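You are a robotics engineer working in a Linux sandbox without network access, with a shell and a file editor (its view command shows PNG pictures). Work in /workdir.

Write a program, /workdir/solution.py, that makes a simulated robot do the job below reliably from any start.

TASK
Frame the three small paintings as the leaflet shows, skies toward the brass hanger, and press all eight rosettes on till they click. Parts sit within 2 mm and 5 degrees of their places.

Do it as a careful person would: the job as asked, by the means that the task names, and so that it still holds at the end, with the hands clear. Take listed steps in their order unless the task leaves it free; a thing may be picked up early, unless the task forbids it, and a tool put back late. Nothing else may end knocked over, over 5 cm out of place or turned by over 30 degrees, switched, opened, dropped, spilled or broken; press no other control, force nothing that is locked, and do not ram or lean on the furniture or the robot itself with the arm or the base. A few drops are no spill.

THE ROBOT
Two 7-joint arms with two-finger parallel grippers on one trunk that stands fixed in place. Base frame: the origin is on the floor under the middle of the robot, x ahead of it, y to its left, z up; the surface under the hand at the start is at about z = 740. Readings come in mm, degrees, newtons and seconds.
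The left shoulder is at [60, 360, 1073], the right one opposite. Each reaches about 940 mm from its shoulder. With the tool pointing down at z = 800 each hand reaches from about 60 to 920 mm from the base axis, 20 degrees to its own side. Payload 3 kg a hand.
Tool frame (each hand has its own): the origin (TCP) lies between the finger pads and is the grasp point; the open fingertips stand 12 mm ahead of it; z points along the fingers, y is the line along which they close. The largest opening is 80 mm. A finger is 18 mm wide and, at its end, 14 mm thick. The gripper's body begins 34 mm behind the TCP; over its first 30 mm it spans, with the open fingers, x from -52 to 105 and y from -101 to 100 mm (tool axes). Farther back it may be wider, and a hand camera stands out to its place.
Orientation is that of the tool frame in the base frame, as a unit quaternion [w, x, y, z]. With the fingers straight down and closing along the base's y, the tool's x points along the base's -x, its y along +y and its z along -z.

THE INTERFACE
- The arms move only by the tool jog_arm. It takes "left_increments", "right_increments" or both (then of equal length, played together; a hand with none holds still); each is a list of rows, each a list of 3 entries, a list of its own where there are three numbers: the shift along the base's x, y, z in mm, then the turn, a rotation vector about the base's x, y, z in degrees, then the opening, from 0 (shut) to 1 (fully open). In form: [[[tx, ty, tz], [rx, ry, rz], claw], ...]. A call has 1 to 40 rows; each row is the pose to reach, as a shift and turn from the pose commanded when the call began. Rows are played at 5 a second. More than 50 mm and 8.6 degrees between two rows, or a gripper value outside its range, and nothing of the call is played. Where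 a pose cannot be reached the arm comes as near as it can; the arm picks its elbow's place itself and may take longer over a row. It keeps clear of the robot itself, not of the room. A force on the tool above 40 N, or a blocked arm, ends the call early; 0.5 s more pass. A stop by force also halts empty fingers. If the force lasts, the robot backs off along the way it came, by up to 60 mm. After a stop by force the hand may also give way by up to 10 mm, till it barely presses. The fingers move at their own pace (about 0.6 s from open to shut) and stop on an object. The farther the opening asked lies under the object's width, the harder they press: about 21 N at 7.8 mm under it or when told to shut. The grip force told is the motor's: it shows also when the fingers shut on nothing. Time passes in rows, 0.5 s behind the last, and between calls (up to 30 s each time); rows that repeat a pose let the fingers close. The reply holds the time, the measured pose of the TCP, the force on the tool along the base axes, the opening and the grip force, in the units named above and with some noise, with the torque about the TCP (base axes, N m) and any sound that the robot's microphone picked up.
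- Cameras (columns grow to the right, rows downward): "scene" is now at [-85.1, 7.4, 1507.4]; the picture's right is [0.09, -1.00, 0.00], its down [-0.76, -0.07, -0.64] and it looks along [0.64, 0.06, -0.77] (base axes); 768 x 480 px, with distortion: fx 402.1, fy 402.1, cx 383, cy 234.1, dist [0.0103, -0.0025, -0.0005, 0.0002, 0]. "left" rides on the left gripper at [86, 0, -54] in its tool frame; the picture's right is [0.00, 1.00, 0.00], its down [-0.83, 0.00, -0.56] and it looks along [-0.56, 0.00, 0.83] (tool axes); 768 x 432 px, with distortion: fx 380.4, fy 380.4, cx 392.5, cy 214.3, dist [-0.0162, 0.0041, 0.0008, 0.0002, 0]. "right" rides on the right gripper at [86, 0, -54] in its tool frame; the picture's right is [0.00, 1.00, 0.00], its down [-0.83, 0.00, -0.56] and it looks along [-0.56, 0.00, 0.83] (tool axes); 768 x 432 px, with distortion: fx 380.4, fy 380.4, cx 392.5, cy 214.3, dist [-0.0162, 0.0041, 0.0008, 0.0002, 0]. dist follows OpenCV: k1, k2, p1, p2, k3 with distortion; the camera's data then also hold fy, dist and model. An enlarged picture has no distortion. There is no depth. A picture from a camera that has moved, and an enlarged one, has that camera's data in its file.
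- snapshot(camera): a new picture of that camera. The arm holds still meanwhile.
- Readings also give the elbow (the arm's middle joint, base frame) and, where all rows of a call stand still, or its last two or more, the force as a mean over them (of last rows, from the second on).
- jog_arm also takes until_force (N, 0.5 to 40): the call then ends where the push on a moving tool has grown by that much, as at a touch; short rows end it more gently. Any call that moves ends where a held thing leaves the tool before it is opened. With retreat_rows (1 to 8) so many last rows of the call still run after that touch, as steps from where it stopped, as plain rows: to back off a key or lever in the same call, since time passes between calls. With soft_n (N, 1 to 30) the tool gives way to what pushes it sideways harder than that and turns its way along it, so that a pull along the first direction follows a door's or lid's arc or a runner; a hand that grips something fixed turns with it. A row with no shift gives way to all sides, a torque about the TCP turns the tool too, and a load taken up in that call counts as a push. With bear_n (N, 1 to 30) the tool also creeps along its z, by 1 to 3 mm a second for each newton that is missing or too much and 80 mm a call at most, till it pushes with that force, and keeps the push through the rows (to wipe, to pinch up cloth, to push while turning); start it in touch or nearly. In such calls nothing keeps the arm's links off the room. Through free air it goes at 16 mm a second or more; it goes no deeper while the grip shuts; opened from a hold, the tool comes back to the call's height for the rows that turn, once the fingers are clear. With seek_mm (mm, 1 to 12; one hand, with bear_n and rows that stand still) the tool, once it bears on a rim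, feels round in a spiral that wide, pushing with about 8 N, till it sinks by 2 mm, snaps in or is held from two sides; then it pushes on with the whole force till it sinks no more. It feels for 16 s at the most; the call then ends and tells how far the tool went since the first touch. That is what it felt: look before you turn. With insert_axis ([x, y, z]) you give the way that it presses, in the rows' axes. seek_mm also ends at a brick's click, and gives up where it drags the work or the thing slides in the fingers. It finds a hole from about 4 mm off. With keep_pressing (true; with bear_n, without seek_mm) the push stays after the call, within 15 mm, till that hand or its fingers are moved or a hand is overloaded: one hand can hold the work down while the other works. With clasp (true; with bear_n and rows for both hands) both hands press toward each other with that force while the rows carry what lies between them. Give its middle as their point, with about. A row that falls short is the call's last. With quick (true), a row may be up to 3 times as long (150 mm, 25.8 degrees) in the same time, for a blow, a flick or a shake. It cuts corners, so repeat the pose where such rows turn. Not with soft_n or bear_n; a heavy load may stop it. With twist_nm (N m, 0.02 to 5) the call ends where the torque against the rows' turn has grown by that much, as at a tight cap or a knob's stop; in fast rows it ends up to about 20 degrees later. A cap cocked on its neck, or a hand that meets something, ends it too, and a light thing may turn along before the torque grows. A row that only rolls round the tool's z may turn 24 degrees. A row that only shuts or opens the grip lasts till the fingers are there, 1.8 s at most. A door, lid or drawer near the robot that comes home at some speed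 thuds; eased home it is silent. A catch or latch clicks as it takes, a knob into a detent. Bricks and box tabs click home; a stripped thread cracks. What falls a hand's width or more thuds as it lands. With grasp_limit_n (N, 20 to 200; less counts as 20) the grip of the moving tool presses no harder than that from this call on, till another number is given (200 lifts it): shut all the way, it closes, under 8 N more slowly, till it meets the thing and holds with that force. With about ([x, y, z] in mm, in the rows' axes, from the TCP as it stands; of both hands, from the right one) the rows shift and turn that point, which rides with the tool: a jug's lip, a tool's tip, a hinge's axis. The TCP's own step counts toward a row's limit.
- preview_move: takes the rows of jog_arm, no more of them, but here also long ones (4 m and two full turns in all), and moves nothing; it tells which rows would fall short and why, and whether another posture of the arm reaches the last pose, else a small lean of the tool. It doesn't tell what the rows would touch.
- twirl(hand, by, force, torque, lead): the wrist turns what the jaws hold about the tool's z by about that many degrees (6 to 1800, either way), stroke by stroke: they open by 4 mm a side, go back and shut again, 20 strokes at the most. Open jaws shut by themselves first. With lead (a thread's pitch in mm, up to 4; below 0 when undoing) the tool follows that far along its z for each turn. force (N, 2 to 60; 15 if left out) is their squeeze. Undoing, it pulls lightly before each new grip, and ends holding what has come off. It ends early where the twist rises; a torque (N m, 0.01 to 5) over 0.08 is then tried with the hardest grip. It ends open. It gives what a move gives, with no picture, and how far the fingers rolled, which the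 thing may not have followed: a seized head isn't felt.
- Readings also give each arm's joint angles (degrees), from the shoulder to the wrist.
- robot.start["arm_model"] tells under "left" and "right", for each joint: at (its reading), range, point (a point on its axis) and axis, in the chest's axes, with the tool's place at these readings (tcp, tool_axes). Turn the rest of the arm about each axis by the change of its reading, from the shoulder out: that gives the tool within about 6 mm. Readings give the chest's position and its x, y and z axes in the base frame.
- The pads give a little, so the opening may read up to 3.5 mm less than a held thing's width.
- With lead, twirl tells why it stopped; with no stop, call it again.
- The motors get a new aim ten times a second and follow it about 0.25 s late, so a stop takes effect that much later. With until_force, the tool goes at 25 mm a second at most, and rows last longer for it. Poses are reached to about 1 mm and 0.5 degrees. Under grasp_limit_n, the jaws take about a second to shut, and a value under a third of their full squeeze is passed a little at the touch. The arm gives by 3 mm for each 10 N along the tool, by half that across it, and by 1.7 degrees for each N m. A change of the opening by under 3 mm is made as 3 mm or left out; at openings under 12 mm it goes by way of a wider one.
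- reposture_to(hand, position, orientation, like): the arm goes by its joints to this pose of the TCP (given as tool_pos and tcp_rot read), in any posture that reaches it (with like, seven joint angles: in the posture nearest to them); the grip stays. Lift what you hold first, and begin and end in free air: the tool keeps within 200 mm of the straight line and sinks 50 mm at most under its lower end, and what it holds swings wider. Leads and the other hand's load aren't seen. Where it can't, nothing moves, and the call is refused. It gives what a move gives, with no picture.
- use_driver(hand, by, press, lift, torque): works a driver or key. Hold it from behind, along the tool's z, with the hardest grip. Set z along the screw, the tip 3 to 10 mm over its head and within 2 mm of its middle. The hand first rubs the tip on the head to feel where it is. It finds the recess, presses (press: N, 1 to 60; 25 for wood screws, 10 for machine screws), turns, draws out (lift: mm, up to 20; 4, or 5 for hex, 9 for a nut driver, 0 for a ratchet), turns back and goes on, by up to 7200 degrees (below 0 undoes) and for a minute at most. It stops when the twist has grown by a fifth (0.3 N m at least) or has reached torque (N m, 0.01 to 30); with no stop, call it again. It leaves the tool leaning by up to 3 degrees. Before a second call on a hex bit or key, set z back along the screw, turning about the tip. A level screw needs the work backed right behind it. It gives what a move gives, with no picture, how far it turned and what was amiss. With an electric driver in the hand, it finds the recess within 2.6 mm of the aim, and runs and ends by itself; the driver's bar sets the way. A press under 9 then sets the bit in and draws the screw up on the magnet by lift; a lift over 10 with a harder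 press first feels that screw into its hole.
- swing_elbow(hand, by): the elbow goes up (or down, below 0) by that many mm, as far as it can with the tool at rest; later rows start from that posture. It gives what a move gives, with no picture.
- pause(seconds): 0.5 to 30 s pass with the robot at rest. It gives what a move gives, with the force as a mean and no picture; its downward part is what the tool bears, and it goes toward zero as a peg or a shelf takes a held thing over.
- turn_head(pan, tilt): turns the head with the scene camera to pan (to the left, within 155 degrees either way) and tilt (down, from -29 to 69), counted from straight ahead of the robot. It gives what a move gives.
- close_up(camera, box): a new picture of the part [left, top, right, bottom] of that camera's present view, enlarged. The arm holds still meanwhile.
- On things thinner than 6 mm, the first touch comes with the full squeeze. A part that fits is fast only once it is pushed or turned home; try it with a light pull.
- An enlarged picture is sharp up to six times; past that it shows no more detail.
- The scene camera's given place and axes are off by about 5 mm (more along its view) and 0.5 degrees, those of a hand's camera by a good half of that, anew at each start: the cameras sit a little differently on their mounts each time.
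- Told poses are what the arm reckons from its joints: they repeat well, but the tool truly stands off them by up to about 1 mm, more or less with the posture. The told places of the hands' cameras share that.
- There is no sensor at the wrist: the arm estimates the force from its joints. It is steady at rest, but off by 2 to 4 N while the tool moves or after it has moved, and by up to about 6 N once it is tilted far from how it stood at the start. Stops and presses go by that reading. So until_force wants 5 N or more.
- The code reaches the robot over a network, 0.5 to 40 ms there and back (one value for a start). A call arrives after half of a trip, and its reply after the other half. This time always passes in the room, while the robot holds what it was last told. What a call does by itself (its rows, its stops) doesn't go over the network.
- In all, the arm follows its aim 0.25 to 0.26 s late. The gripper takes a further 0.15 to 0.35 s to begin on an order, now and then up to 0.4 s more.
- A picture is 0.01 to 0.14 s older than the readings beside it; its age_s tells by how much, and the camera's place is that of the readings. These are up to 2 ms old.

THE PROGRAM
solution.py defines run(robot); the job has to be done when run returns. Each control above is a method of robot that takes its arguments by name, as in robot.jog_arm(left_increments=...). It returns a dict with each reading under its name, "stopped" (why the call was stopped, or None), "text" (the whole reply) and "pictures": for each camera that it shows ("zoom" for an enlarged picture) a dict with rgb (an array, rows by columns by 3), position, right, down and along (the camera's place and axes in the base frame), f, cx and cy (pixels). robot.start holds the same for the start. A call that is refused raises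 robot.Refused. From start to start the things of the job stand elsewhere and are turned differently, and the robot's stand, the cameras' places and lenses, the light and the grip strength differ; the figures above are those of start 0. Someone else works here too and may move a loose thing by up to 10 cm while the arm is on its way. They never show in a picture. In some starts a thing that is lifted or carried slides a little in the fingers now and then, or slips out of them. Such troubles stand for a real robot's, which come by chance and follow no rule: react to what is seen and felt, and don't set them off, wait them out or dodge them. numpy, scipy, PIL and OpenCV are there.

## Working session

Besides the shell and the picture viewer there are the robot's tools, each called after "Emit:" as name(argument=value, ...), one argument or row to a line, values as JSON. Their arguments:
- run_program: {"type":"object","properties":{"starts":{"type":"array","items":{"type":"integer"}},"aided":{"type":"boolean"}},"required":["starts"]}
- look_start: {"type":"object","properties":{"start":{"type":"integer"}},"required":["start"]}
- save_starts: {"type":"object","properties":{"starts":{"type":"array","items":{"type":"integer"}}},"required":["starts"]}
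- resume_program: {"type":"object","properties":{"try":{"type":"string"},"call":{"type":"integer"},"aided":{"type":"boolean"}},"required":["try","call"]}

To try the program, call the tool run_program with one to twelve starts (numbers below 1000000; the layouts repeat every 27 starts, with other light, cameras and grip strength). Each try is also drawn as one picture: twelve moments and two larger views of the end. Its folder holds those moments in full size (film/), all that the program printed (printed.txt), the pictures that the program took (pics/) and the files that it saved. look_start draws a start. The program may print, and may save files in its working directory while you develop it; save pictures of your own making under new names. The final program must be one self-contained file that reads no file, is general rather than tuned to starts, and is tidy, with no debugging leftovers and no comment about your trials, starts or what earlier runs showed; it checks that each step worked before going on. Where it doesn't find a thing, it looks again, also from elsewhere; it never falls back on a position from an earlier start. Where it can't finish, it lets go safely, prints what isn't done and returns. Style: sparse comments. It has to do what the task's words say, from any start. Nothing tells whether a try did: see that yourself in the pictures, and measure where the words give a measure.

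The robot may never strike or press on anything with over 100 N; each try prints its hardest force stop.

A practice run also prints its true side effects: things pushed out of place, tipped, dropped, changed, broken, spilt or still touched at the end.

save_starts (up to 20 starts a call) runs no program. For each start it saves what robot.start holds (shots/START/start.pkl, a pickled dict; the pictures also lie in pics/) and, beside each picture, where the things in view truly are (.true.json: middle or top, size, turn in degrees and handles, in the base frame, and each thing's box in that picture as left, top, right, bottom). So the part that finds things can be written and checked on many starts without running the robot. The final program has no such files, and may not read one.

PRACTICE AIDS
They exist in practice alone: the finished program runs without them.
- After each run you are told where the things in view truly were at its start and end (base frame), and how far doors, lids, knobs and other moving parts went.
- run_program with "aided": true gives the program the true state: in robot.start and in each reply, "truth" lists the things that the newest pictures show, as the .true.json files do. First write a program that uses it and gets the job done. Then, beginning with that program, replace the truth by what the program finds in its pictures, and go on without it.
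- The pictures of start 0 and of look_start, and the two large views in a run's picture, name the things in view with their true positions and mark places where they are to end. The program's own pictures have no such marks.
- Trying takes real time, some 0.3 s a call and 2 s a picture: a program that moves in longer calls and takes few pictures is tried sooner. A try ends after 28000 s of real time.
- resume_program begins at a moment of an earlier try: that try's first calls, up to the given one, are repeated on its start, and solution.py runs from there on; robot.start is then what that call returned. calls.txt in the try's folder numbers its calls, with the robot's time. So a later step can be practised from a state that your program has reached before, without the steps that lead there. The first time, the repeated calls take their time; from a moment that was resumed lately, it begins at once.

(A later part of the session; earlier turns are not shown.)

```bash
cd /workdir; ls; ls runs; wc -l src/*; cat src/a_geom.py
```

```text
__pycache__
build.sh
dev
pics
runs
shots
solution.py
src
start0
tmp
003_start0
004_start0
005_start0
006_start0
007_start0
008_start0
008_start1
008_start10
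008_start11
008_start2
008_start3
008_start4
008_start5
008_start6
008_start7
008_start8
008_start9
009_start0
  239 src/a_geom.py
  292 src/b_vision.py
  152 src/c_plan.py
  437 src/d_job.py
   70 src/z_debug.py
 1190 total
"""Assemble the triple picture frame: paintings, long rails, short rails, rosettes.

Lengths are in mm, angles in degrees, poses are 4x4 matrices in the robot's base frame.
"""
import itertools
from collections import namedtuple
from functools import cached_property, lru_cache

import cv2
import numpy as np
from numpy.linalg import inv, norm
from scipy.ndimage import maximum_filter, maximum_filter1d
from scipy.optimize import least_squares
from scipy.spatial.transform import Rotation

TABLE = 740.0
SIDE = {"left": 1, "right": -1}
SAME = np.eye(4)
DOWN = np.diag([-1.0, 1.0, -1.0, 1.0])

Thing = namedtuple("Thing", "shape pose")


# ---------------------------------------------------------------- poses

def frame(shift=(0, 0, 0), turn=(0, 0, 0)):
    pose = np.eye(4)
    pose[:3, :3] = Rotation.from_rotvec(turn, degrees=True).as_matrix()
    pose[:3, 3] = shift
    return pose


def flat(x=0.0, y=0.0, z=0.0, yaw=0.0):
    c, s = np.cos(np.radians(yaw)), np.sin(np.radians(yaw))
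    return np.array([[c, -s, 0, x], [s, c, 0, y], [0, 0, 1, z], [0, 0, 0, 1]])


def raised(pose, by):
    return flat(z=by) @ pose


def apply(pose, points):
    return np.asarray(points) @ pose[:3, :3].T + pose[:3, 3]


def turn_of(pose):
    return Rotation.from_matrix(pose[:3, :3]).as_rotvec(degrees=True)


def yaw_of(pose):
    return np.degrees(np.arctan2(-pose[0, 1], pose[1, 1]))


def lean_of(pose):
    return np.degrees(np.arccos(np.clip(pose[2, 2], -1, 1)))


def wrap(angle, period=360):
    return (angle + period / 2) % period - period / 2


def gap(a, b):
    """Distance and angle between two poses."""
    return norm(a[:3, 3] - b[:3, 3]), norm(turn_of(inv(a) @ b))


# ---------------------------------------------------------------- shapes

def box(x, y, z):
    """A box from three spans; a single number is a half width."""
    return np.array([(-s, s) if np.isscalar(s) else sorted(s) for s in (x, y, z)], float).T


def corners(solid):
    return np.array(list(itertools.product(*solid.T)))


def line(a, b):
    a, b = np.array(a, float), np.array(b, float)
    length = norm(b - a)
    count = max(1, round(length / np.clip(length / 12, 1.5, 6)))
    points = a + np.outer((np.arange(count) + 0.5) / count, b - a)
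    return np.hstack([points, np.tile((b - a) / length, (count, 1))])


def ring(x, y, z, radius, count=24, wave=0.0):
    def at(angle):
        r = radius + wave * np.cos(10 * angle)
        return np.c_[x + r * np.cos(angle), y + r * np.sin(angle), np.full(count, z)]
    angle = np.arange(count) * 2 * np.pi / count
    along = at(angle + 0.01) - at(angle - 0.01)
    return np.hstack([at(angle), along / norm(along, axis=1)[:, None]])


def box_edges(solids):
    """Points and directions along the edges of a union of boxes."""
    solids = np.array(solids)
    edges = np.vstack([line(a, b) for solid in solids
                       for a, b in itertools.combinations(corners(solid), 2) if (a != b).sum() == 1])
    edges = np.unique(edges.round(4), axis=0)
    points, along = edges[:, :3], edges[:, 3:]
    filled = 0
    for u, v in itertools.product((-0.05, 0.05), repeat=2):
        probe = (points + 0.01 * along + u * np.roll(along, 1, 1) + v * np.roll(along, 2, 1))[:, None]
        filled = filled + ((probe > solids[:, 0]) & (probe < solids[:, 1])).all(2).any(1)
    return edges[filled % 2 == 1]


def stripes(x0, x1):
    lines = [line((x0, y, 18), (x1, y, 18)) for y in (-9.4, -7.6, 7.6, 9.4)]
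    return lines + [line((x, y - 0.9, 18), (x, y + 0.9, 18)) for x in (x0, x1) for y in (-8.5, 8.5)]


class Shape:
    """Boxes that fill a thing, the edges that show on it, and its upright round posts."""

    def __init__(self, solids, edges=(), posts=()):
        self.solids = np.array(solids).reshape(-1, 2, 3)
        self.edges = np.vstack([np.zeros((0, 6)), *edges])
        self.posts = posts

    def outline(self, eye):
        edges = [self.edges]
        for x, y, radius, z0, z1 in self.posts:
            across = np.array([y - eye[1], eye[0] - x])
            across *= radius / norm(across)
            edges += [line((*foot, z0), (*foot, z1)) for foot in ((x, y) + across, (x, y) - across)]
        return np.vstack(edges)

    def hides(self, points, eye):
        ray = eye - points
        ray = np.where(np.abs(ray) < 1e-6, 1e-6, ray)[:, None]
        a = (self.solids[:, 0] + 0.03 - points[:, None]) / ray
        b = (self.solids[:, 1] - 0.03 - points[:, None]) / ray
        enter, leave = np.minimum(a, b).max(2), np.maximum(a, b).min(2)
        return ((leave > np.maximum(enter, 0)) & (enter < 1)).any(1)


class Kind(Shape):
    """A loose part: x is its length, the fingers close along y, z starts at its foot.

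    bands: its colours along x against the table; tips: fingertip heights over its foot, the
    shallow one first; spots: where along x it can be gripped; period: its symmetry about z.
    """

    def __init__(self, name, size, bands, tips, spots, period, *geometry):
        super().__init__(*geometry)
        self.name, self.size, self.bands = name, np.array(size, float), np.array(bands)
        self.tips, self.spots, self.period = tips, spots, period
        self.bulk = box(size[0] / 2, size[1] / 2, (0, size[2]))


def make_painting(name, bands):
    solids = [box(41.5, 29, (0, 9))]
    return Kind(name + " painting", (83, 58, 9), bands, (4.2, 1.8), (0, 10, -10, 20, -20, 30, -30),
                360, solids, [box_edges(solids)])


def make_long_rail():
    solids = [box(146.5, 7.5, (0, 6.4)), box(146.5, 12, (6.4, 9))]
    marks = [ring(x, 0, 9, 2.72) for x in (-112.5, -37.5, 37.5, 112.5)]
    for x0, x1 in ((-146.5, -125), (-100, -50), (-25, 25), (50, 100), (125, 146.5)):
        solids.append(box((x0, x1), 12, (9, 18)))
        marks += stripes(max(x0 + 3, -142.8), min(x1 - 3, 142.8))
    spots = (0, 15, -15, 60, -60, 75, -75, 90, -90, 136, -136)
    return Kind("long rail", (293, 24, 18), [WALNUT], (8.5, 3), spots, 180,
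                solids, [box_edges(solids), *marks])


def make_short_rail():
    solids = [box(84, 12, (9, 18))]
    for span in ((-84, -62.5), (-37.5, 37.5), (62.5, 84)):
        solids += [box(span, 12, (6.5, 9)), box(span, 7.7, (0, 6.5))]
    marks = [ring(x, 0, 18, 3.0, 36) for x in (-50, 50)] + stripes(-80.5, 80.5)
    spots = (0, 12, -12, 24, -24, 40, -40, 55, -55, 74, -74)
    return Kind("short rail", (168, 24, 18), [WALNUT], (8.5, 3), spots, 180,
                solids, [box_edges(solids), *marks])


def make_rosette():
    solids = [box(x, y, (0, 8.2)) for x, y in ((9.2, 2), (8.1, 4.7), (6.6, 6.6), (4.7, 8.1), (2, 9.2))]
    solids += [box(5.6, 5.6, (8.2, 10)), box(2.8, 2.8, (10, 12.6))]
    marks = [ring(0, 0, 0, 10.0, 100, 0.45), ring(0, 0, 10.2, 8.67, 80, 0.4), ring(0, 0, 10.7, 4.6, 40)]
    return Kind("rosette", (20, 20, 13.4), [BRASS], (2.2,), (0,), 36, solids, marks, [(0, 0, 10.2, 0.5, 8)])


def make_board():
    solids = [box(62.8, 125, (0, 6))] + [box((42.35 * s, 62.8 * s), 125, (6, 9)) for s in (-1, 1)]
    for span in ((-125, -104.85), (-45.15, -29.85), (29.85, 45.15), (104.85, 125)):
        solids.append(box(42.35, span, (6, 9)))
    edges = box_edges(solids)
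    marks = [edges[edges[:, 2] > 5]] + [ring(x, y, PIN_TOP, 1.25, 8) for x, y in PINS]
    solids += [box((x - 2, x + 2), (y - 2, y + 2), (9, PIN_TOP - 0.5)) for x, y in PINS]
    return Shape(solids, marks, [(x, y, 2.5, 10, PIN_TOP - 2) for x, y in PINS])


def make_cleats():
    solids = [box((62 * s, 82.5 * s), (49 * t, 101 * t), (0, 7.3)) for s in (-1, 1) for t in (-1, 1)]
    solids += [box(36, (124 * s, 144.5 * s), (0, 7.3)) for s in (-1, 1)]
    return Shape(solids + [box((62, 90), 11.5, (0, 7.3))])


def make_fingers(opening):
    solids = []
    for s in (-1, 1):
        inner = opening / 2 + 0.6
        solids += [box(9.5, (s * inner, s * (inner + 14)), (-7, 12)),
                   box(11, (s * (inner + 3), s * (inner + 21)), (-16, -7)),
                   box(12, (s * (inner + 5), s * (inner + 28)), (-34, -16))]
    return Shape(solids)


def on_leaflet(across, up):
    across, up = np.broadcast_arrays(across, up)
    return np.stack([0.5075 * up, across, 3 + 0.8616 * up], -1)


def make_leaflet():
    lines = [((-210, v), (210, v)) for v in (0, 299)] + [((u, 0), (u, 299)) for u in (-210, 210)]
    lines += [((-201, v), (201, v)) for v in (6.5, 138, 269)]
    lines += [((u, 6.5), (u, 269)) for u in (-201, 100.5, 201)]
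    lines += [((u, 138), (u, 269)) for u in (0, -100.5)] + [((-50.5, 6.5), (-50.5, 138))]
    return Shape([], [line(on_leaflet(*a), on_leaflet(*b)) for a, b in lines])


PINS = [(x, y) for y in (112.5, 37.5, -37.5, -112.5) for x in (50, -50)]
PIN_TOP = 34.5

# Colours are log ratios to the table: brightness, red over green, green over blue.
WALNUT, BRASS, PINE = (-0.85, 0.24, 0.06), (-0.5, 0.17, 0.5), (0.0, 0.11, 0.17)
HILL = make_painting("hill", [(-0.3, -0.18, 0.18), (-0.2, -0.18, 0.06), (0.1, -0.15, -0.18)])
FIELD = make_painting("field", [(-0.2, 0.18, 0.53), (-0.15, 0.12, 0.39), (0.15, 0.01, 0.03)])
MOOR = make_painting("moor", [(-0.38, 0.18, -0.22), (-0.2, 0.13, -0.12), (-0.22, 0.05, -0.17)])
PAINTINGS = (HILL, FIELD, MOOR)
LONG_RAIL, SHORT_RAIL, ROSETTE = make_long_rail(), make_short_rail(), make_rosette()
BOARD, CLEATS, LEAFLET = make_board(), make_cleats(), make_leaflet()
LEAFLET_BULK = Shape([box((0.589 * z - 6, 330), 213, (z, z + 12)) for z in range(0, 270, 12)])
```

```bash
cd /workdir; cat src/d_job.py; cat src/z_debug.py; cat build.sh
```

```text
# ---------------------------------------------------------------- the robot

class Setback(Exception):
    """A step did not work."""


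class Arm:
    def __init__(self, robot, hand):
        self.robot, self.hand = robot, hand
        self.error = SAME
        self.held = None
        self.rest_joints = None
        self.read(robot.start)
        self.opening = min(80, self.width)

    def read(self, reply):
        w, x, y, z = reply[self.hand + "_tcp_rot"]
        self.pose = frame(reply[self.hand + "_tool_pos"], Rotation.from_quat([x, y, z, w]).as_rotvec(degrees=True))
        self.width = reply[self.hand + "_gripper_width"]
        self.joints = np.array(reply[self.hand + "_joint angles"])
        self.clicked = "click" in reply["text"].lower()

    def play(self, poses, **options):
        """Go through the poses, one a row; tells whether a touch ended the move."""
        for first in range(0, len(poses), 26):
            batch = poses[first:first + 26]
            rows = [[(pose - self.pose)[:3, 3].tolist(), turn_of(pose @ inv(self.pose)).tolist(), self.opening / 80]
                    for pose in batch]
            reply = self.robot.jog_arm(**{self.hand + "_increments": rows}, **options)
            self.read(reply)
            if self.held and self.width < self.held.shape.size[1] - 5:
                raise Setback(f"the {self.held.shape.name} slipped out of the fingers")
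            if reply["stopped"] and options:
                return True
            distance, angle = gap(self.pose, batch[-1])
            if reply["stopped"] or distance > 10 or angle > 2.5:
                raise Setback(f"the {self.hand} arm did not get there: {reply['stopped']}")
        return False

    def move(self, *goals, step=30, **options):
        poses = [self.pose]
        for goal in goals:
            poses += between(self.hand, poses[-1], goal, step)
        return self.play(poses[1:] + poses[-1:], **options)

    def lift(self, by, **options):
        return self.move(raised(self.pose, by), **options)

    def set_jaws(self, opening):
        self.opening = min(80, opening)
        self.play([self.pose] * 3)

    def let_go(self):
        self.held = None
        self.set_jaws(self.width + RELEASE + 1)

    def travel(self, goal, terrain):
        """Go to a pose over the terrain; the way down is the caller's."""
        points = gripper_points(round(max(self.width, 0 if self.held else self.opening)), 10)
        if self.held:
            points = np.vstack([points, apply(self.held.pose, skin(self.held.shape.bulk, 10, 4, 0))])
        self.move(*route(self.hand, self.pose, goal, points, terrain, 9))

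    def park(self, terrain):
        goal = flat(350, 650 * SIDE[self.hand], 1000) @ DOWN
        if gap(self.pose, goal)[0] > 20:
            self.lift(max(0, 860 - self.pose[2, 3]))
            self.opening = 80
            self.travel(goal, terrain)
        if self.rest_joints is None:
            self.rest_joints = self.joints
        elif np.abs(self.joints - self.rest_joints).max() > 12:
            self.read(self.robot.reposture_to(hand=self.hand, position=goal[:3, 3].tolist(),
                                              orientation=[0, 0, 1, 0], like=self.rest_joints.tolist()))

    def look(self):
        self.view = View(self.robot.snapshot(camera=self.hand)["pictures"][self.hand], self.error)
        return self.view

    def look_closely(self, point, zoom):
        """An enlarged picture about a point, after look() at the same pose."""
        half = np.divide(self.view.size, 2 * zoom)
        middle = np.clip(self.view.project(point), half, self.view.size - half)
        reply = self.robot.close_up(camera=self.hand, box=[*(middle - half).tolist(), *(middle + half).tolist()])
        return View(reply["pictures"]["zoom"], self.error)

    def fingers(self):
        return [Thing(make_fingers(self.width), self.pose)]

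    def load(self):
        return Thing(self.held.shape, self.pose @ self.held.pose)

    def measure_load(self, view):
        """Find how the held part sits in the fingers."""
        kind, load = self.held.shape, self.load()
        if kind is ROSETTE:
            view = self.look_closely(apply(load.pose, (0, 0, 6)), 3)
        pivot = (apply(inv(load.pose), self.pose[:3, 3])[0], 0, kind.size[2] - 4)
        best = None, 0.0
        for spread in ((5, 2.5, 2, 1.5, 3, 2), (14, 3, 5, 3, 10, 4), (30, 3, 8, 3, 20, 4)):
            spread = (*spread[:5], 19) if kind is ROSETTE else spread
            fit = locate_one(view, load, spread, self.fingers(), pivot)
            best = max(best, fit, key=lambda fit: fit[1])
            if best[1] > 0.6:
                break
        if best[1] < 0.35:
            raise Setback(f"the {kind.name} cannot be made out in the fingers")
        self.held = Thing(kind, inv(self.pose) @ best[0])


# ---------------------------------------------------------------- the job

# Per kind: the height over its seat where it first meets the frame, and the push to seat it.
FITS = {LONG_RAIL: (25.5, 12), SHORT_RAIL: (18, 12), ROSETTE: (7.5, 28), **dict.fromkeys(PAINTINGS, (3, 7))}


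class Job:
    def __init__(self, robot):
        self.robot = robot
        self.arms = {hand: Arm(robot, hand) for hand in SIDE}
        self.scene_error = SAME
        self.board = self.leaflet = self.top = None
        self.slots, self.placed, self.loose, self.refined, self.failures = [], [], [], [], []

    # -- what stands where

    def on_board(self, things):
        return [Thing(shape, self.board @ pose) for shape, pose in things]

    def fixtures(self):
        things = [Thing(LEAFLET_BULK, self.leaflet)] if self.leaflet is not None else []
        if self.board is not None:
            things += self.on_board([Thing(BOARD, SAME), Thing(CLEATS, SAME), *self.placed])
        return things

    def terrain(self, without=None):
        return Terrain(self.fixtures() + [part for part in self.loose if part is not without])

    def open_slots(self):
        return [slot for slot in self.slots if not any(slot is done for done in self.placed)]

    def scene_picture(self, points):
        wide = View(self.robot.start["pictures"]["scene"], self.scene_error)
        pixels = np.clip(wide.project(points), 0, np.subtract(wide.size, 1))
        reply = self.robot.close_up(camera="scene", box=[*pixels.min(0).tolist(), *pixels.max(0).tolist()])
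        return reply["pictures"]["zoom"]

    def table_picture(self):
        return stitch([self.scene_picture(corners(box((255, 1035), span, (TABLE, TABLE + 18))))
                       for span in ((70, 770), (-640, 110))])

    def park(self):
        for arm in self.arms.values():
            arm.park(self.terrain())

    def survey(self):
        """Find the loose parts; those that a hand's camera measured keep their finer poses."""
        self.park()
        self.top = TopView(View(self.table_picture(), self.scene_error))
        self.top.blank(self.fixtures(), 2)
        kinds = [slot.shape for slot in self.open_slots()]
        self.loose = [next((known for known in self.refined if same_place(known, part)), part)
                      for part in find_parts(self.top, {kind: kinds.count(kind) for kind in FITS})]

    # -- getting ready

    def find_board(self):
        view = View(self.table_picture())
        fits = [locate_one(view, Thing(BOARD, pose), (14, 14, 15, 0.5, 0.5, 6))
                for pose, _ in TopView(view).matches((130, 255), [PINE], range(-42, 43, 6), 4)]
        pose, support = max(fits, key=lambda fit: fit[1], default=(None, 0))
        if support < 0.5:
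            raise Setback("the backing board was not found")
        self.board = level(pose)
        return view, pose

    def find_leaflet(self):
        reach = apply(self.board, corners(box((120, 420), 310, (0, 270))))
        view = View(self.scene_picture(reach), self.scene_error)
        fits = [locate_one(view, Thing(LEAFLET, self.board @ flat(x, y)), (35, 45, 3, 0.5, 1, 9))
                for x in (160, 215) for y in (-70, 0, 70)]
        pose, support = max(fits, key=lambda fit: fit[1])
        if support < 0.45:
            raise Setback("the leaflet was not found")
        self.leaflet = level(pose)
        return read_leaflet(view, pose)

    def calibrate_hand(self, arm):
        """Look at the board from three sides to learn how the hand's camera is mounted."""
        sightings, terrain = [], self.terrain()
        above = flat(*self.board[:2, 3], TABLE + 160) @ DOWN
        toward = 15 * (shoulder(arm.hand) - above[:3, 3]) / norm(shoulder(arm.hand) - above[:3, 3])
        for turn in (75, 0, -75):
            pose = above @ flat(yaw=-wrist_twist(arm.hand, above)[1] - turn * SIDE[arm.hand]) @ flat(50)
            while strain(arm.hand, pose) > 2.5:
                pose = frame(toward) @ pose
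            arm.opening = 80
            arm.travel(pose, terrain)
            view = arm.look()
            seen, support = locate_one(view, Thing(BOARD, self.board), (25, 25, 14, 0.6, 0.6, 2), arm.fingers())
            if support > 0.6:
                sightings.append((view, seen))
        arm.park(terrain)
        if len(sightings) < 2:
            raise Setback(f"the {arm.hand} camera did not find the board")
        board, arm.error, _ = calibrate(sightings, self.board, (30, 30, 3), (2.5, 2.5, 5, 0.3, 0.3, 0.3))
        return board

    def prepare(self):
        self.park()
        sighting = self.find_board()
        self.find_leaflet()
        self.board = level(np.mean([self.calibrate_hand(arm) for arm in self.arms.values()], axis=0))
        _, self.scene_error, _ = calibrate([sighting], self.board, (0.01,) * 3, (4, 4, 9, 0.5, 0.5, 0.5))
        self.slots = [Thing(kind, flat(0, y, 6)) for kind, y in zip(self.find_leaflet(), (75, 0, -75))]
        self.slots += [Thing(LONG_RAIL, flat(x, 0, 9, 90)) for x in (50, -50)]
        self.slots += [Thing(SHORT_RAIL, flat(0, y, 9)) for _, y in PINS[::2]]
        self.slots += [Thing(ROSETTE, flat(x, y, 27)) for x, y in PINS]

    # -- choosing the next move

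    def in_the_way(self, slot, part):
        return slot.shape in (LONG_RAIL, SHORT_RAIL) and overlap(slot, part, 16 if part.shape is ROSETTE else 6)

    def dislike(self, hand, pose):
        """Extra cost of a grasp that failed before or that needs a long turn of the wrist."""
        turn = abs(sum(wrist_twist(hand, pose)) - sum(wrist_twist(hand, self.arms[hand].pose)))
        return turn / 400 + 1.5 * sum(np.all(np.less(gap(pose, other), 9)) for other in self.failures)

    def free_spots(self, kind, terrain):
        """Clear places on the table, with costs that are low where both hands reach well."""
        frame_parts = self.on_board(slot for slot in self.slots if slot.shape in (LONG_RAIL, SHORT_RAIL))
        rings = [(cost, skin(kind.bulk, room, 6, 0)) for cost, room in ((0, 32), (2, 21))]
        spots = []
        for x, y, yaw in itertools.product(range(330, 790, 25), range(-450, 560, 25), range(0, kind.period, 45)):
            pose = flat(x, y, TABLE, yaw)
            far = sum(max(0, norm((x, y) - shoulder(hand)[:2]) - 720) for hand in SIDE)
            spots.append((far / 25 + norm((x, y) - self.board[:2, 3]) / 300, Thing(kind, pose)))
        clear = []
        for cost, spot in sorted(spots, key=lambda entry: entry[0]):
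            extra = next((extra for extra, ring in rings if terrain.clearance(spot.pose, ring) > -1), None)
            if extra is not None and not any(overlap(spot, other, 30) for other in frame_parts):
                clear.append((cost + extra, spot))
                if len(clear) == 60:
                    break
        return clear

    def plan_aside(self, part, hands=SIDE):
        terrain = self.terrain(part)
        ways = grasps(part, terrain, hands, self.dislike)
        return best_plan(part, ways, self.free_spots(part.shape, terrain), terrain)._replace(slot=None)

    def plan_fit(self, part, slots, hands=SIDE):
        terrain = self.terrain(part)
        options = [(cost, slot, seat) for cost, slot in slots for seat in self.on_board([slot])
                   if slot.shape is part.shape
                   and not any(self.in_the_way(seat, other) for other in self.loose if other is not part)]
        plan = best_plan(part, grasps(part, terrain, hands, self.dislike),
                         [(cost, seat) for cost, _, seat in options], terrain)
        return plan._replace(slot=next((slot for _, slot, seat in options if seat is plan.slot), None))

    def choose(self):
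        """The next part to move: out of the frame's way, into its slot, or to where it is easier to take."""
        kind = self.open_slots()[0].shape
        kinds = PAINTINGS if kind in PAINTINGS else (kind,)
        slots = [slot for slot in self.open_slots() if slot.shape in kinds]
        seats = self.on_board(slots)
        parts = [part for part in self.loose if part.shape in kinds]
        if not parts:
            raise Setback(f"no {kind.name} was found")
        obstacles = [part for part in self.loose
                     if part.shape not in kinds and any(self.in_the_way(seat, part) for seat in seats)]
        if not obstacles:
            bare = Terrain(self.fixtures())
            least = [min(cost + best_goal(hand, grip, seat, bare)[0] for hand in SIDE for cost, grip in grips(kind))
                     for seat in seats]
            middle = np.mean([part.pose[1, 3] for part in parts])
            costs = [-abs(seat.pose[1, 3] - middle) / 400 - easiest for seat, easiest in zip(seats, least)]
            plan = min((self.plan_fit(part, list(zip(costs, slots))) for part in parts), key=lambda p: p.cost)
            if plan.cost < 5:
                return plan
        plan = min(map(self.plan_aside, obstacles or parts), key=lambda p: p.cost)
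        if plan.cost == np.inf:
            raise Setback(f"the {plan.part.shape.name} cannot be gripped")
        return plan

    # -- handling

    def inspect(self, arm, part):
        """Measure a part and its neighbours with the hand's camera."""
        view, found = arm.look(), None
        for other in [other for other in self.loose if overlap(part, other, 45)]:
            blockers = arm.fingers() + [thing for thing in self.loose if thing is not other]
            spread = (13, 13, 1, 0.3, 0.3, 19 if other.shape is ROSETTE else 5)
            pose, support = locate_one(view, other, spread, blockers)
            if support > 0.5:
                measured = Thing(other.shape, level(pose))
                self.loose = [measured if thing is other else thing for thing in self.loose]
                self.refined.insert(0, measured)
                found = measured if other is part else found
        if found is None:
            raise Setback(f"the {part.shape.name} is not where it was")
        return found

    def pick(self, arm, plan):
        arm.opening = 80
        arm.travel(plan.grasp.pose @ flat(z=-70), self.terrain())
        self.failures.append(plan.grasp.pose)
        part = self.inspect(arm, plan.part)
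        self.failures.pop()
        hands = [arm.hand]
        plan = self.plan_fit(part, [(0, plan.slot)], hands) if plan.slot else self.plan_aside(part, hands)
        if plan.cost == np.inf:
            raise Setback(f"the {part.shape.name} needs another grip")
        self.failures.append(plan.grasp.pose)
        arm.opening = min(80, plan.grasp.opening)
        arm.travel(raised(plan.grasp.pose, 25), self.terrain())
        arm.move(raised(plan.grasp.pose, 18), step=15)
        if arm.move(plan.grasp.pose, until_force=7):
            raise Setback(f"the fingers met something beside the {part.shape.name}")
        arm.set_jaws(0)
        if not -3.5 < arm.width - part.shape.size[1] < 1.5:
            arm.set_jaws(plan.grasp.opening)
            raise Setback(f"the fingers missed the {part.shape.name}")
        self.loose = [other for other in self.loose if other is not part]
        self.refined = [other for other in self.refined if not same_place(other, part)]
        arm.held = Thing(part.shape, inv(plan.grasp.grip))
        arm.lift(12, step=6)
        arm.measure_load(arm.look())
        self.failures.pop()
        return plan

    def set_aside(self, arm, goal):
        terrain = self.terrain()
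        tool = goal @ inv(arm.held.pose)
        arm.travel(raised(tool, 12), terrain)
        arm.move(raised(tool, -1), until_force=6)
        self.loose.append(Thing(arm.held.shape, goal))
        arm.let_go()

    def measure_board(self, arm, view):
        blockers = arm.fingers() + ([arm.load()] if arm.held else [])
        pose, support = locate(view, [Thing(BOARD, SAME), *self.placed], self.board, (4, 4, 1.2, 0.3, 0.3, 1), blockers)
        if support < 0.35:
            raise Setback("the frame cannot be made out")
        self.board = level(pose)
        return pose

    def line_up(self, arm, slot, goal, height):
        """Bring the held part to a height right over its slot, by sight."""
        kind = slot.shape
        ends = corners(box(0.38 * kind.size[0], 0, 0))
        for _ in range(5):
            view = arm.look()
            arm.measure_load(view)
            load = arm.load().pose
            seat = self.measure_board(arm, view) @ inv(self.board) @ goal()
            if kind is ROSETTE:
                seat = seat @ flat(yaw=yaw_of(inv(seat) @ load))
            miss = apply(inv(seat) @ load, ends) - ends
            if norm(miss[:, :2], axis=1).max() < 0.4 and np.ptp(miss[:, 2]) < 1.2:
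                break
            tool = raised(seat, height) @ inv(arm.held.pose)
            if arm.move(raised(tool, 6) @ flat(yaw=1.5), raised(tool, 3), tool, until_force=8):
                arm.lift(10)
        return seat

    def fit(self, arm, slot, goal):
        kind = slot.shape
        entry, push = FITS[kind]
        twin = inv(self.board) @ goal
        for _ in range(3):
            arm.travel(raised(self.board @ twin, entry + 6) @ inv(arm.held.pose), self.terrain())
            arm.move(raised(self.board @ twin, entry + 6) @ inv(arm.held.pose), until_force=8)
            seat = self.line_up(arm, slot, lambda: self.board @ twin, entry + 6)
            arm.lift(seat[2, 3] - arm.load().pose[2, 3] - (5 if kind is ROSETTE else 1), until_force=push)
            if arm.load().pose[2, 3] - seat[2, 3] < 2:
                arm.let_go()
                arm.lift(60)
                self.placed.append(slot)
                self.check(arm, slot, twin)
                return
            arm.lift(entry + 6)
        raise Setback(f"the {kind.name} does not go in")

    def check(self, arm, slot, twin):
        arm.set_jaws(80)
        view = arm.look()
        board = self.measure_board(arm, view)
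        others = self.on_board(done for done in self.placed if done is not slot)
        spread = (3, 3, 4, 2, 2, 19 if slot.shape is ROSETTE else 2)
        return locate_one(view, Thing(slot.shape, board @ twin), spread, arm.fingers() + others)

    def step(self):
        self.survey()
        plan = self.choose()
        arm = self.arms[plan.grasp.hand]
        plan = self.pick(arm, plan)
        if plan.slot:
            self.fit(arm, plan.slot, plan.goal)
        else:
            self.set_aside(arm, plan.goal)

    def recover(self):
        for arm in self.arms.values():
            if arm.held and arm.width > arm.held.shape.size[1] - 5:
                terrain = self.terrain()
                spots = self.free_spots(arm.held.shape, terrain)
                grasp = Grasp(0, arm.hand, None, None, inv(arm.held.pose))
                self.set_aside(arm, best_plan(None, [grasp], spots, terrain).goal)
            arm.held = None

    def work(self):
        self.prepare()
        setbacks = 0
        for _ in range(70):
            if not self.open_slots() or setbacks > 8:
                break
            try:
                self.step()
            except Setback as trouble:
                self.note(trouble)
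                setbacks += 1
                self.recover()
        self.park()

    def note(self, trouble):
        print("Trying again:", trouble)


def same_place(a, b):
    turn = 0 if a.shape is ROSETTE else wrap(yaw_of(a.pose) - yaw_of(b.pose), a.shape.period)
    return a.shape is b.shape and norm((a.pose - b.pose)[:2, 3]) < 12 and abs(turn) < 4


def run(robot):
    Job(robot).work()


# ======== debug ========
import time, traceback, sys, os, pickle
np.set_printoptions(precision=2, suppress=True, linewidth=220)
LOG = open('log.txt', 'w')
DBG = dict(truth=[], n=0, pic=0, img=0)
def log(*a):
    print(*a, file=LOG, flush=True)
def p6(T): return np.r_[T[:3, 3], turn_of(T)]
def true_near(name, pos):
    c = [t for t in DBG['truth'] if name.split()[0] in t['name']]
    if not c: return ''
    t = min(c, key=lambda t: norm(np.array(t['centre'][:2]) - pos[:2]))
    return 'truth %s yaw %s tilt %s z %s' % (t['centre'], t['yaw'], t['tilt'], t['foot_top_z'])
class Spy:
    def __init__(s, robot): s.r = robot; s.start = robot.start; s.Refused = robot.Refused
    def __getattr__(s, name):
        def call(**kw):
            DBG['n'] += 1
            r = getattr(s.r, name)(**kw)
            if r.get('truth'): DBG['truth'] = r['truth']
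            extra = [l[:230] for l in r['text'].split('\n') if not l.startswith(('left', 'right', 'chest', 'head', 'time'))]
            if name in ('snapshot', 'close_up'):
                DBG['last_pic'] = DBG['n']
                return r
            h = kw.get('hand') or ('left' if 'left_increments' in kw else 'right')
            opts = {k: v for k, v in kw.items() if not k.endswith('increments') and name == 'jog_arm'}
            rows = kw.get(h + '_increments', [[0, 0, 0]])
            log('  #%d %s %s n%d' % (DBG['n'], name[:4], h[0], len(rows)), np.array(rows[-1][0]), opts or '', '->', r[h + '_tool_pos'], 'w', r[h + '_gripper_width'], 'F', r[h + '_force'], 't', r['time'], r['stopped'] or '', *extra)
            return r
        return call
_locate = locate
def locate(view, group, pose, spread, blockers=()):
    out, q = _locate(view, group, pose, spread, blockers)
    caller = [f.name for f in traceback.extract_stack()[-4:-1] if f.name not in ('locate_one', '<listcomp>')][-1]
    if caller not in ('find_parts',):
        name = getattr(group[0].shape, 'name', 'board' if group[0].shape is BOARD else 'leaflet')
        at = out @ group[0].pose
        DBG['img'] += 1
        log('    fit%d %s %s q %.2f d' % (DBG['img'], caller, name, q), p6(inv(pose) @ out), 'at', np.r_[at[:3, 3], yaw_of(at)], true_near(name, at[:3, 3]) if caller in ('inspect', 'check') else '')
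        if name != 'leaflet':
            im = np.ascontiguousarray((np.clip(view.rgb / 255, 0, 1) ** .75 * 255).astype('u1')[:, :, ::-1])
            P, D = visible_edges(view, group, out, blockers)
            for u, v in view.project(P, out): im[int(round(v)), int(round(u))] = (0, 255, 0)
            cv2.imwrite('fit%03d.jpg' % DBG['img'], im, [1, 88])
            pickle.dump(dict(call=DBG['last_pic'], told=view.told, cam=view.pose, lens=view.lens, name=name, pose=pose, spread=spread, out=out), FITLOG); FITLOG.flush()
    return out, q
FITLOG = open('fits.pkl', 'wb')
def spy(cls, name, show=None):
    f = getattr(cls, name)
    def g(s, *a, **k):
        t0 = time.time(); r = f(s, *a, **k)
        if show: log(name, show(s, r, *a), '(%.1fs)' % (time.time() - t0))
        return r
    setattr(cls, name, g)
def show_plan(s, p, *a):
    return '%s at %s -> %s cost %.1f %s tool %s open %.0f grip %s' % (p.part.shape.name, np.r_[p.part.pose[:2, 3], yaw_of(p.part.pose)], 'slot %s' % p.slot.pose[:2, 3] if p.slot else 'ASIDE %s' % p.goal[:2, 3], p.cost, p.grasp.hand, np.r_[p.grasp.pose[:3, 3], yaw_of(p.grasp.pose)], p.grasp.opening, np.r_[p.grasp.grip[0, 3], p.grasp.grip[2, 3], 180 - lean_of(p.grasp.grip)])
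spy(Job, 'choose', show_plan); spy(Job, 'pick', show_plan)
spy(Job, 'survey', lambda s, r: '%d loose of %d' % (len(s.loose), len(s.open_slots())))
spy(Job, 'prepare', lambda s, r: (p6(s.board), p6(inv(s.board) @ s.leaflet), [k.shape.name for k in s.slots[:3]], [p6(a.error) for a in s.arms.values()]))
spy(Arm, 'measure_load', lambda s, r, v: 'tool in part %s cam in tool %s' % (p6(inv(s.held.pose) @ DOWN), (inv(s.pose) @ v.told)[:3, 3]))
spy(Job, 'line_up', lambda s, r, arm, *a: p6(inv(r) @ arm.load().pose))
Job.note = lambda s, t: log('SETBACK', t)
_run = run
def run(robot):
    t0 = time.time()
    try: _run(Spy(robot))
    except Exception: log(traceback.format_exc()); print('EXC', traceback.format_exc()[-200:])
    log('END %.0fs calls %d' % (time.time() - t0, DBG['n']))
#!/bin/sh
cd /workdir
if [ "$1" = final ]; then cat src/[a-y]_*.py > solution.py; else cat src/[a-z]_*.py > solution.py; fi
python3 -m py_compile solution.py && wc -l solution.py
```

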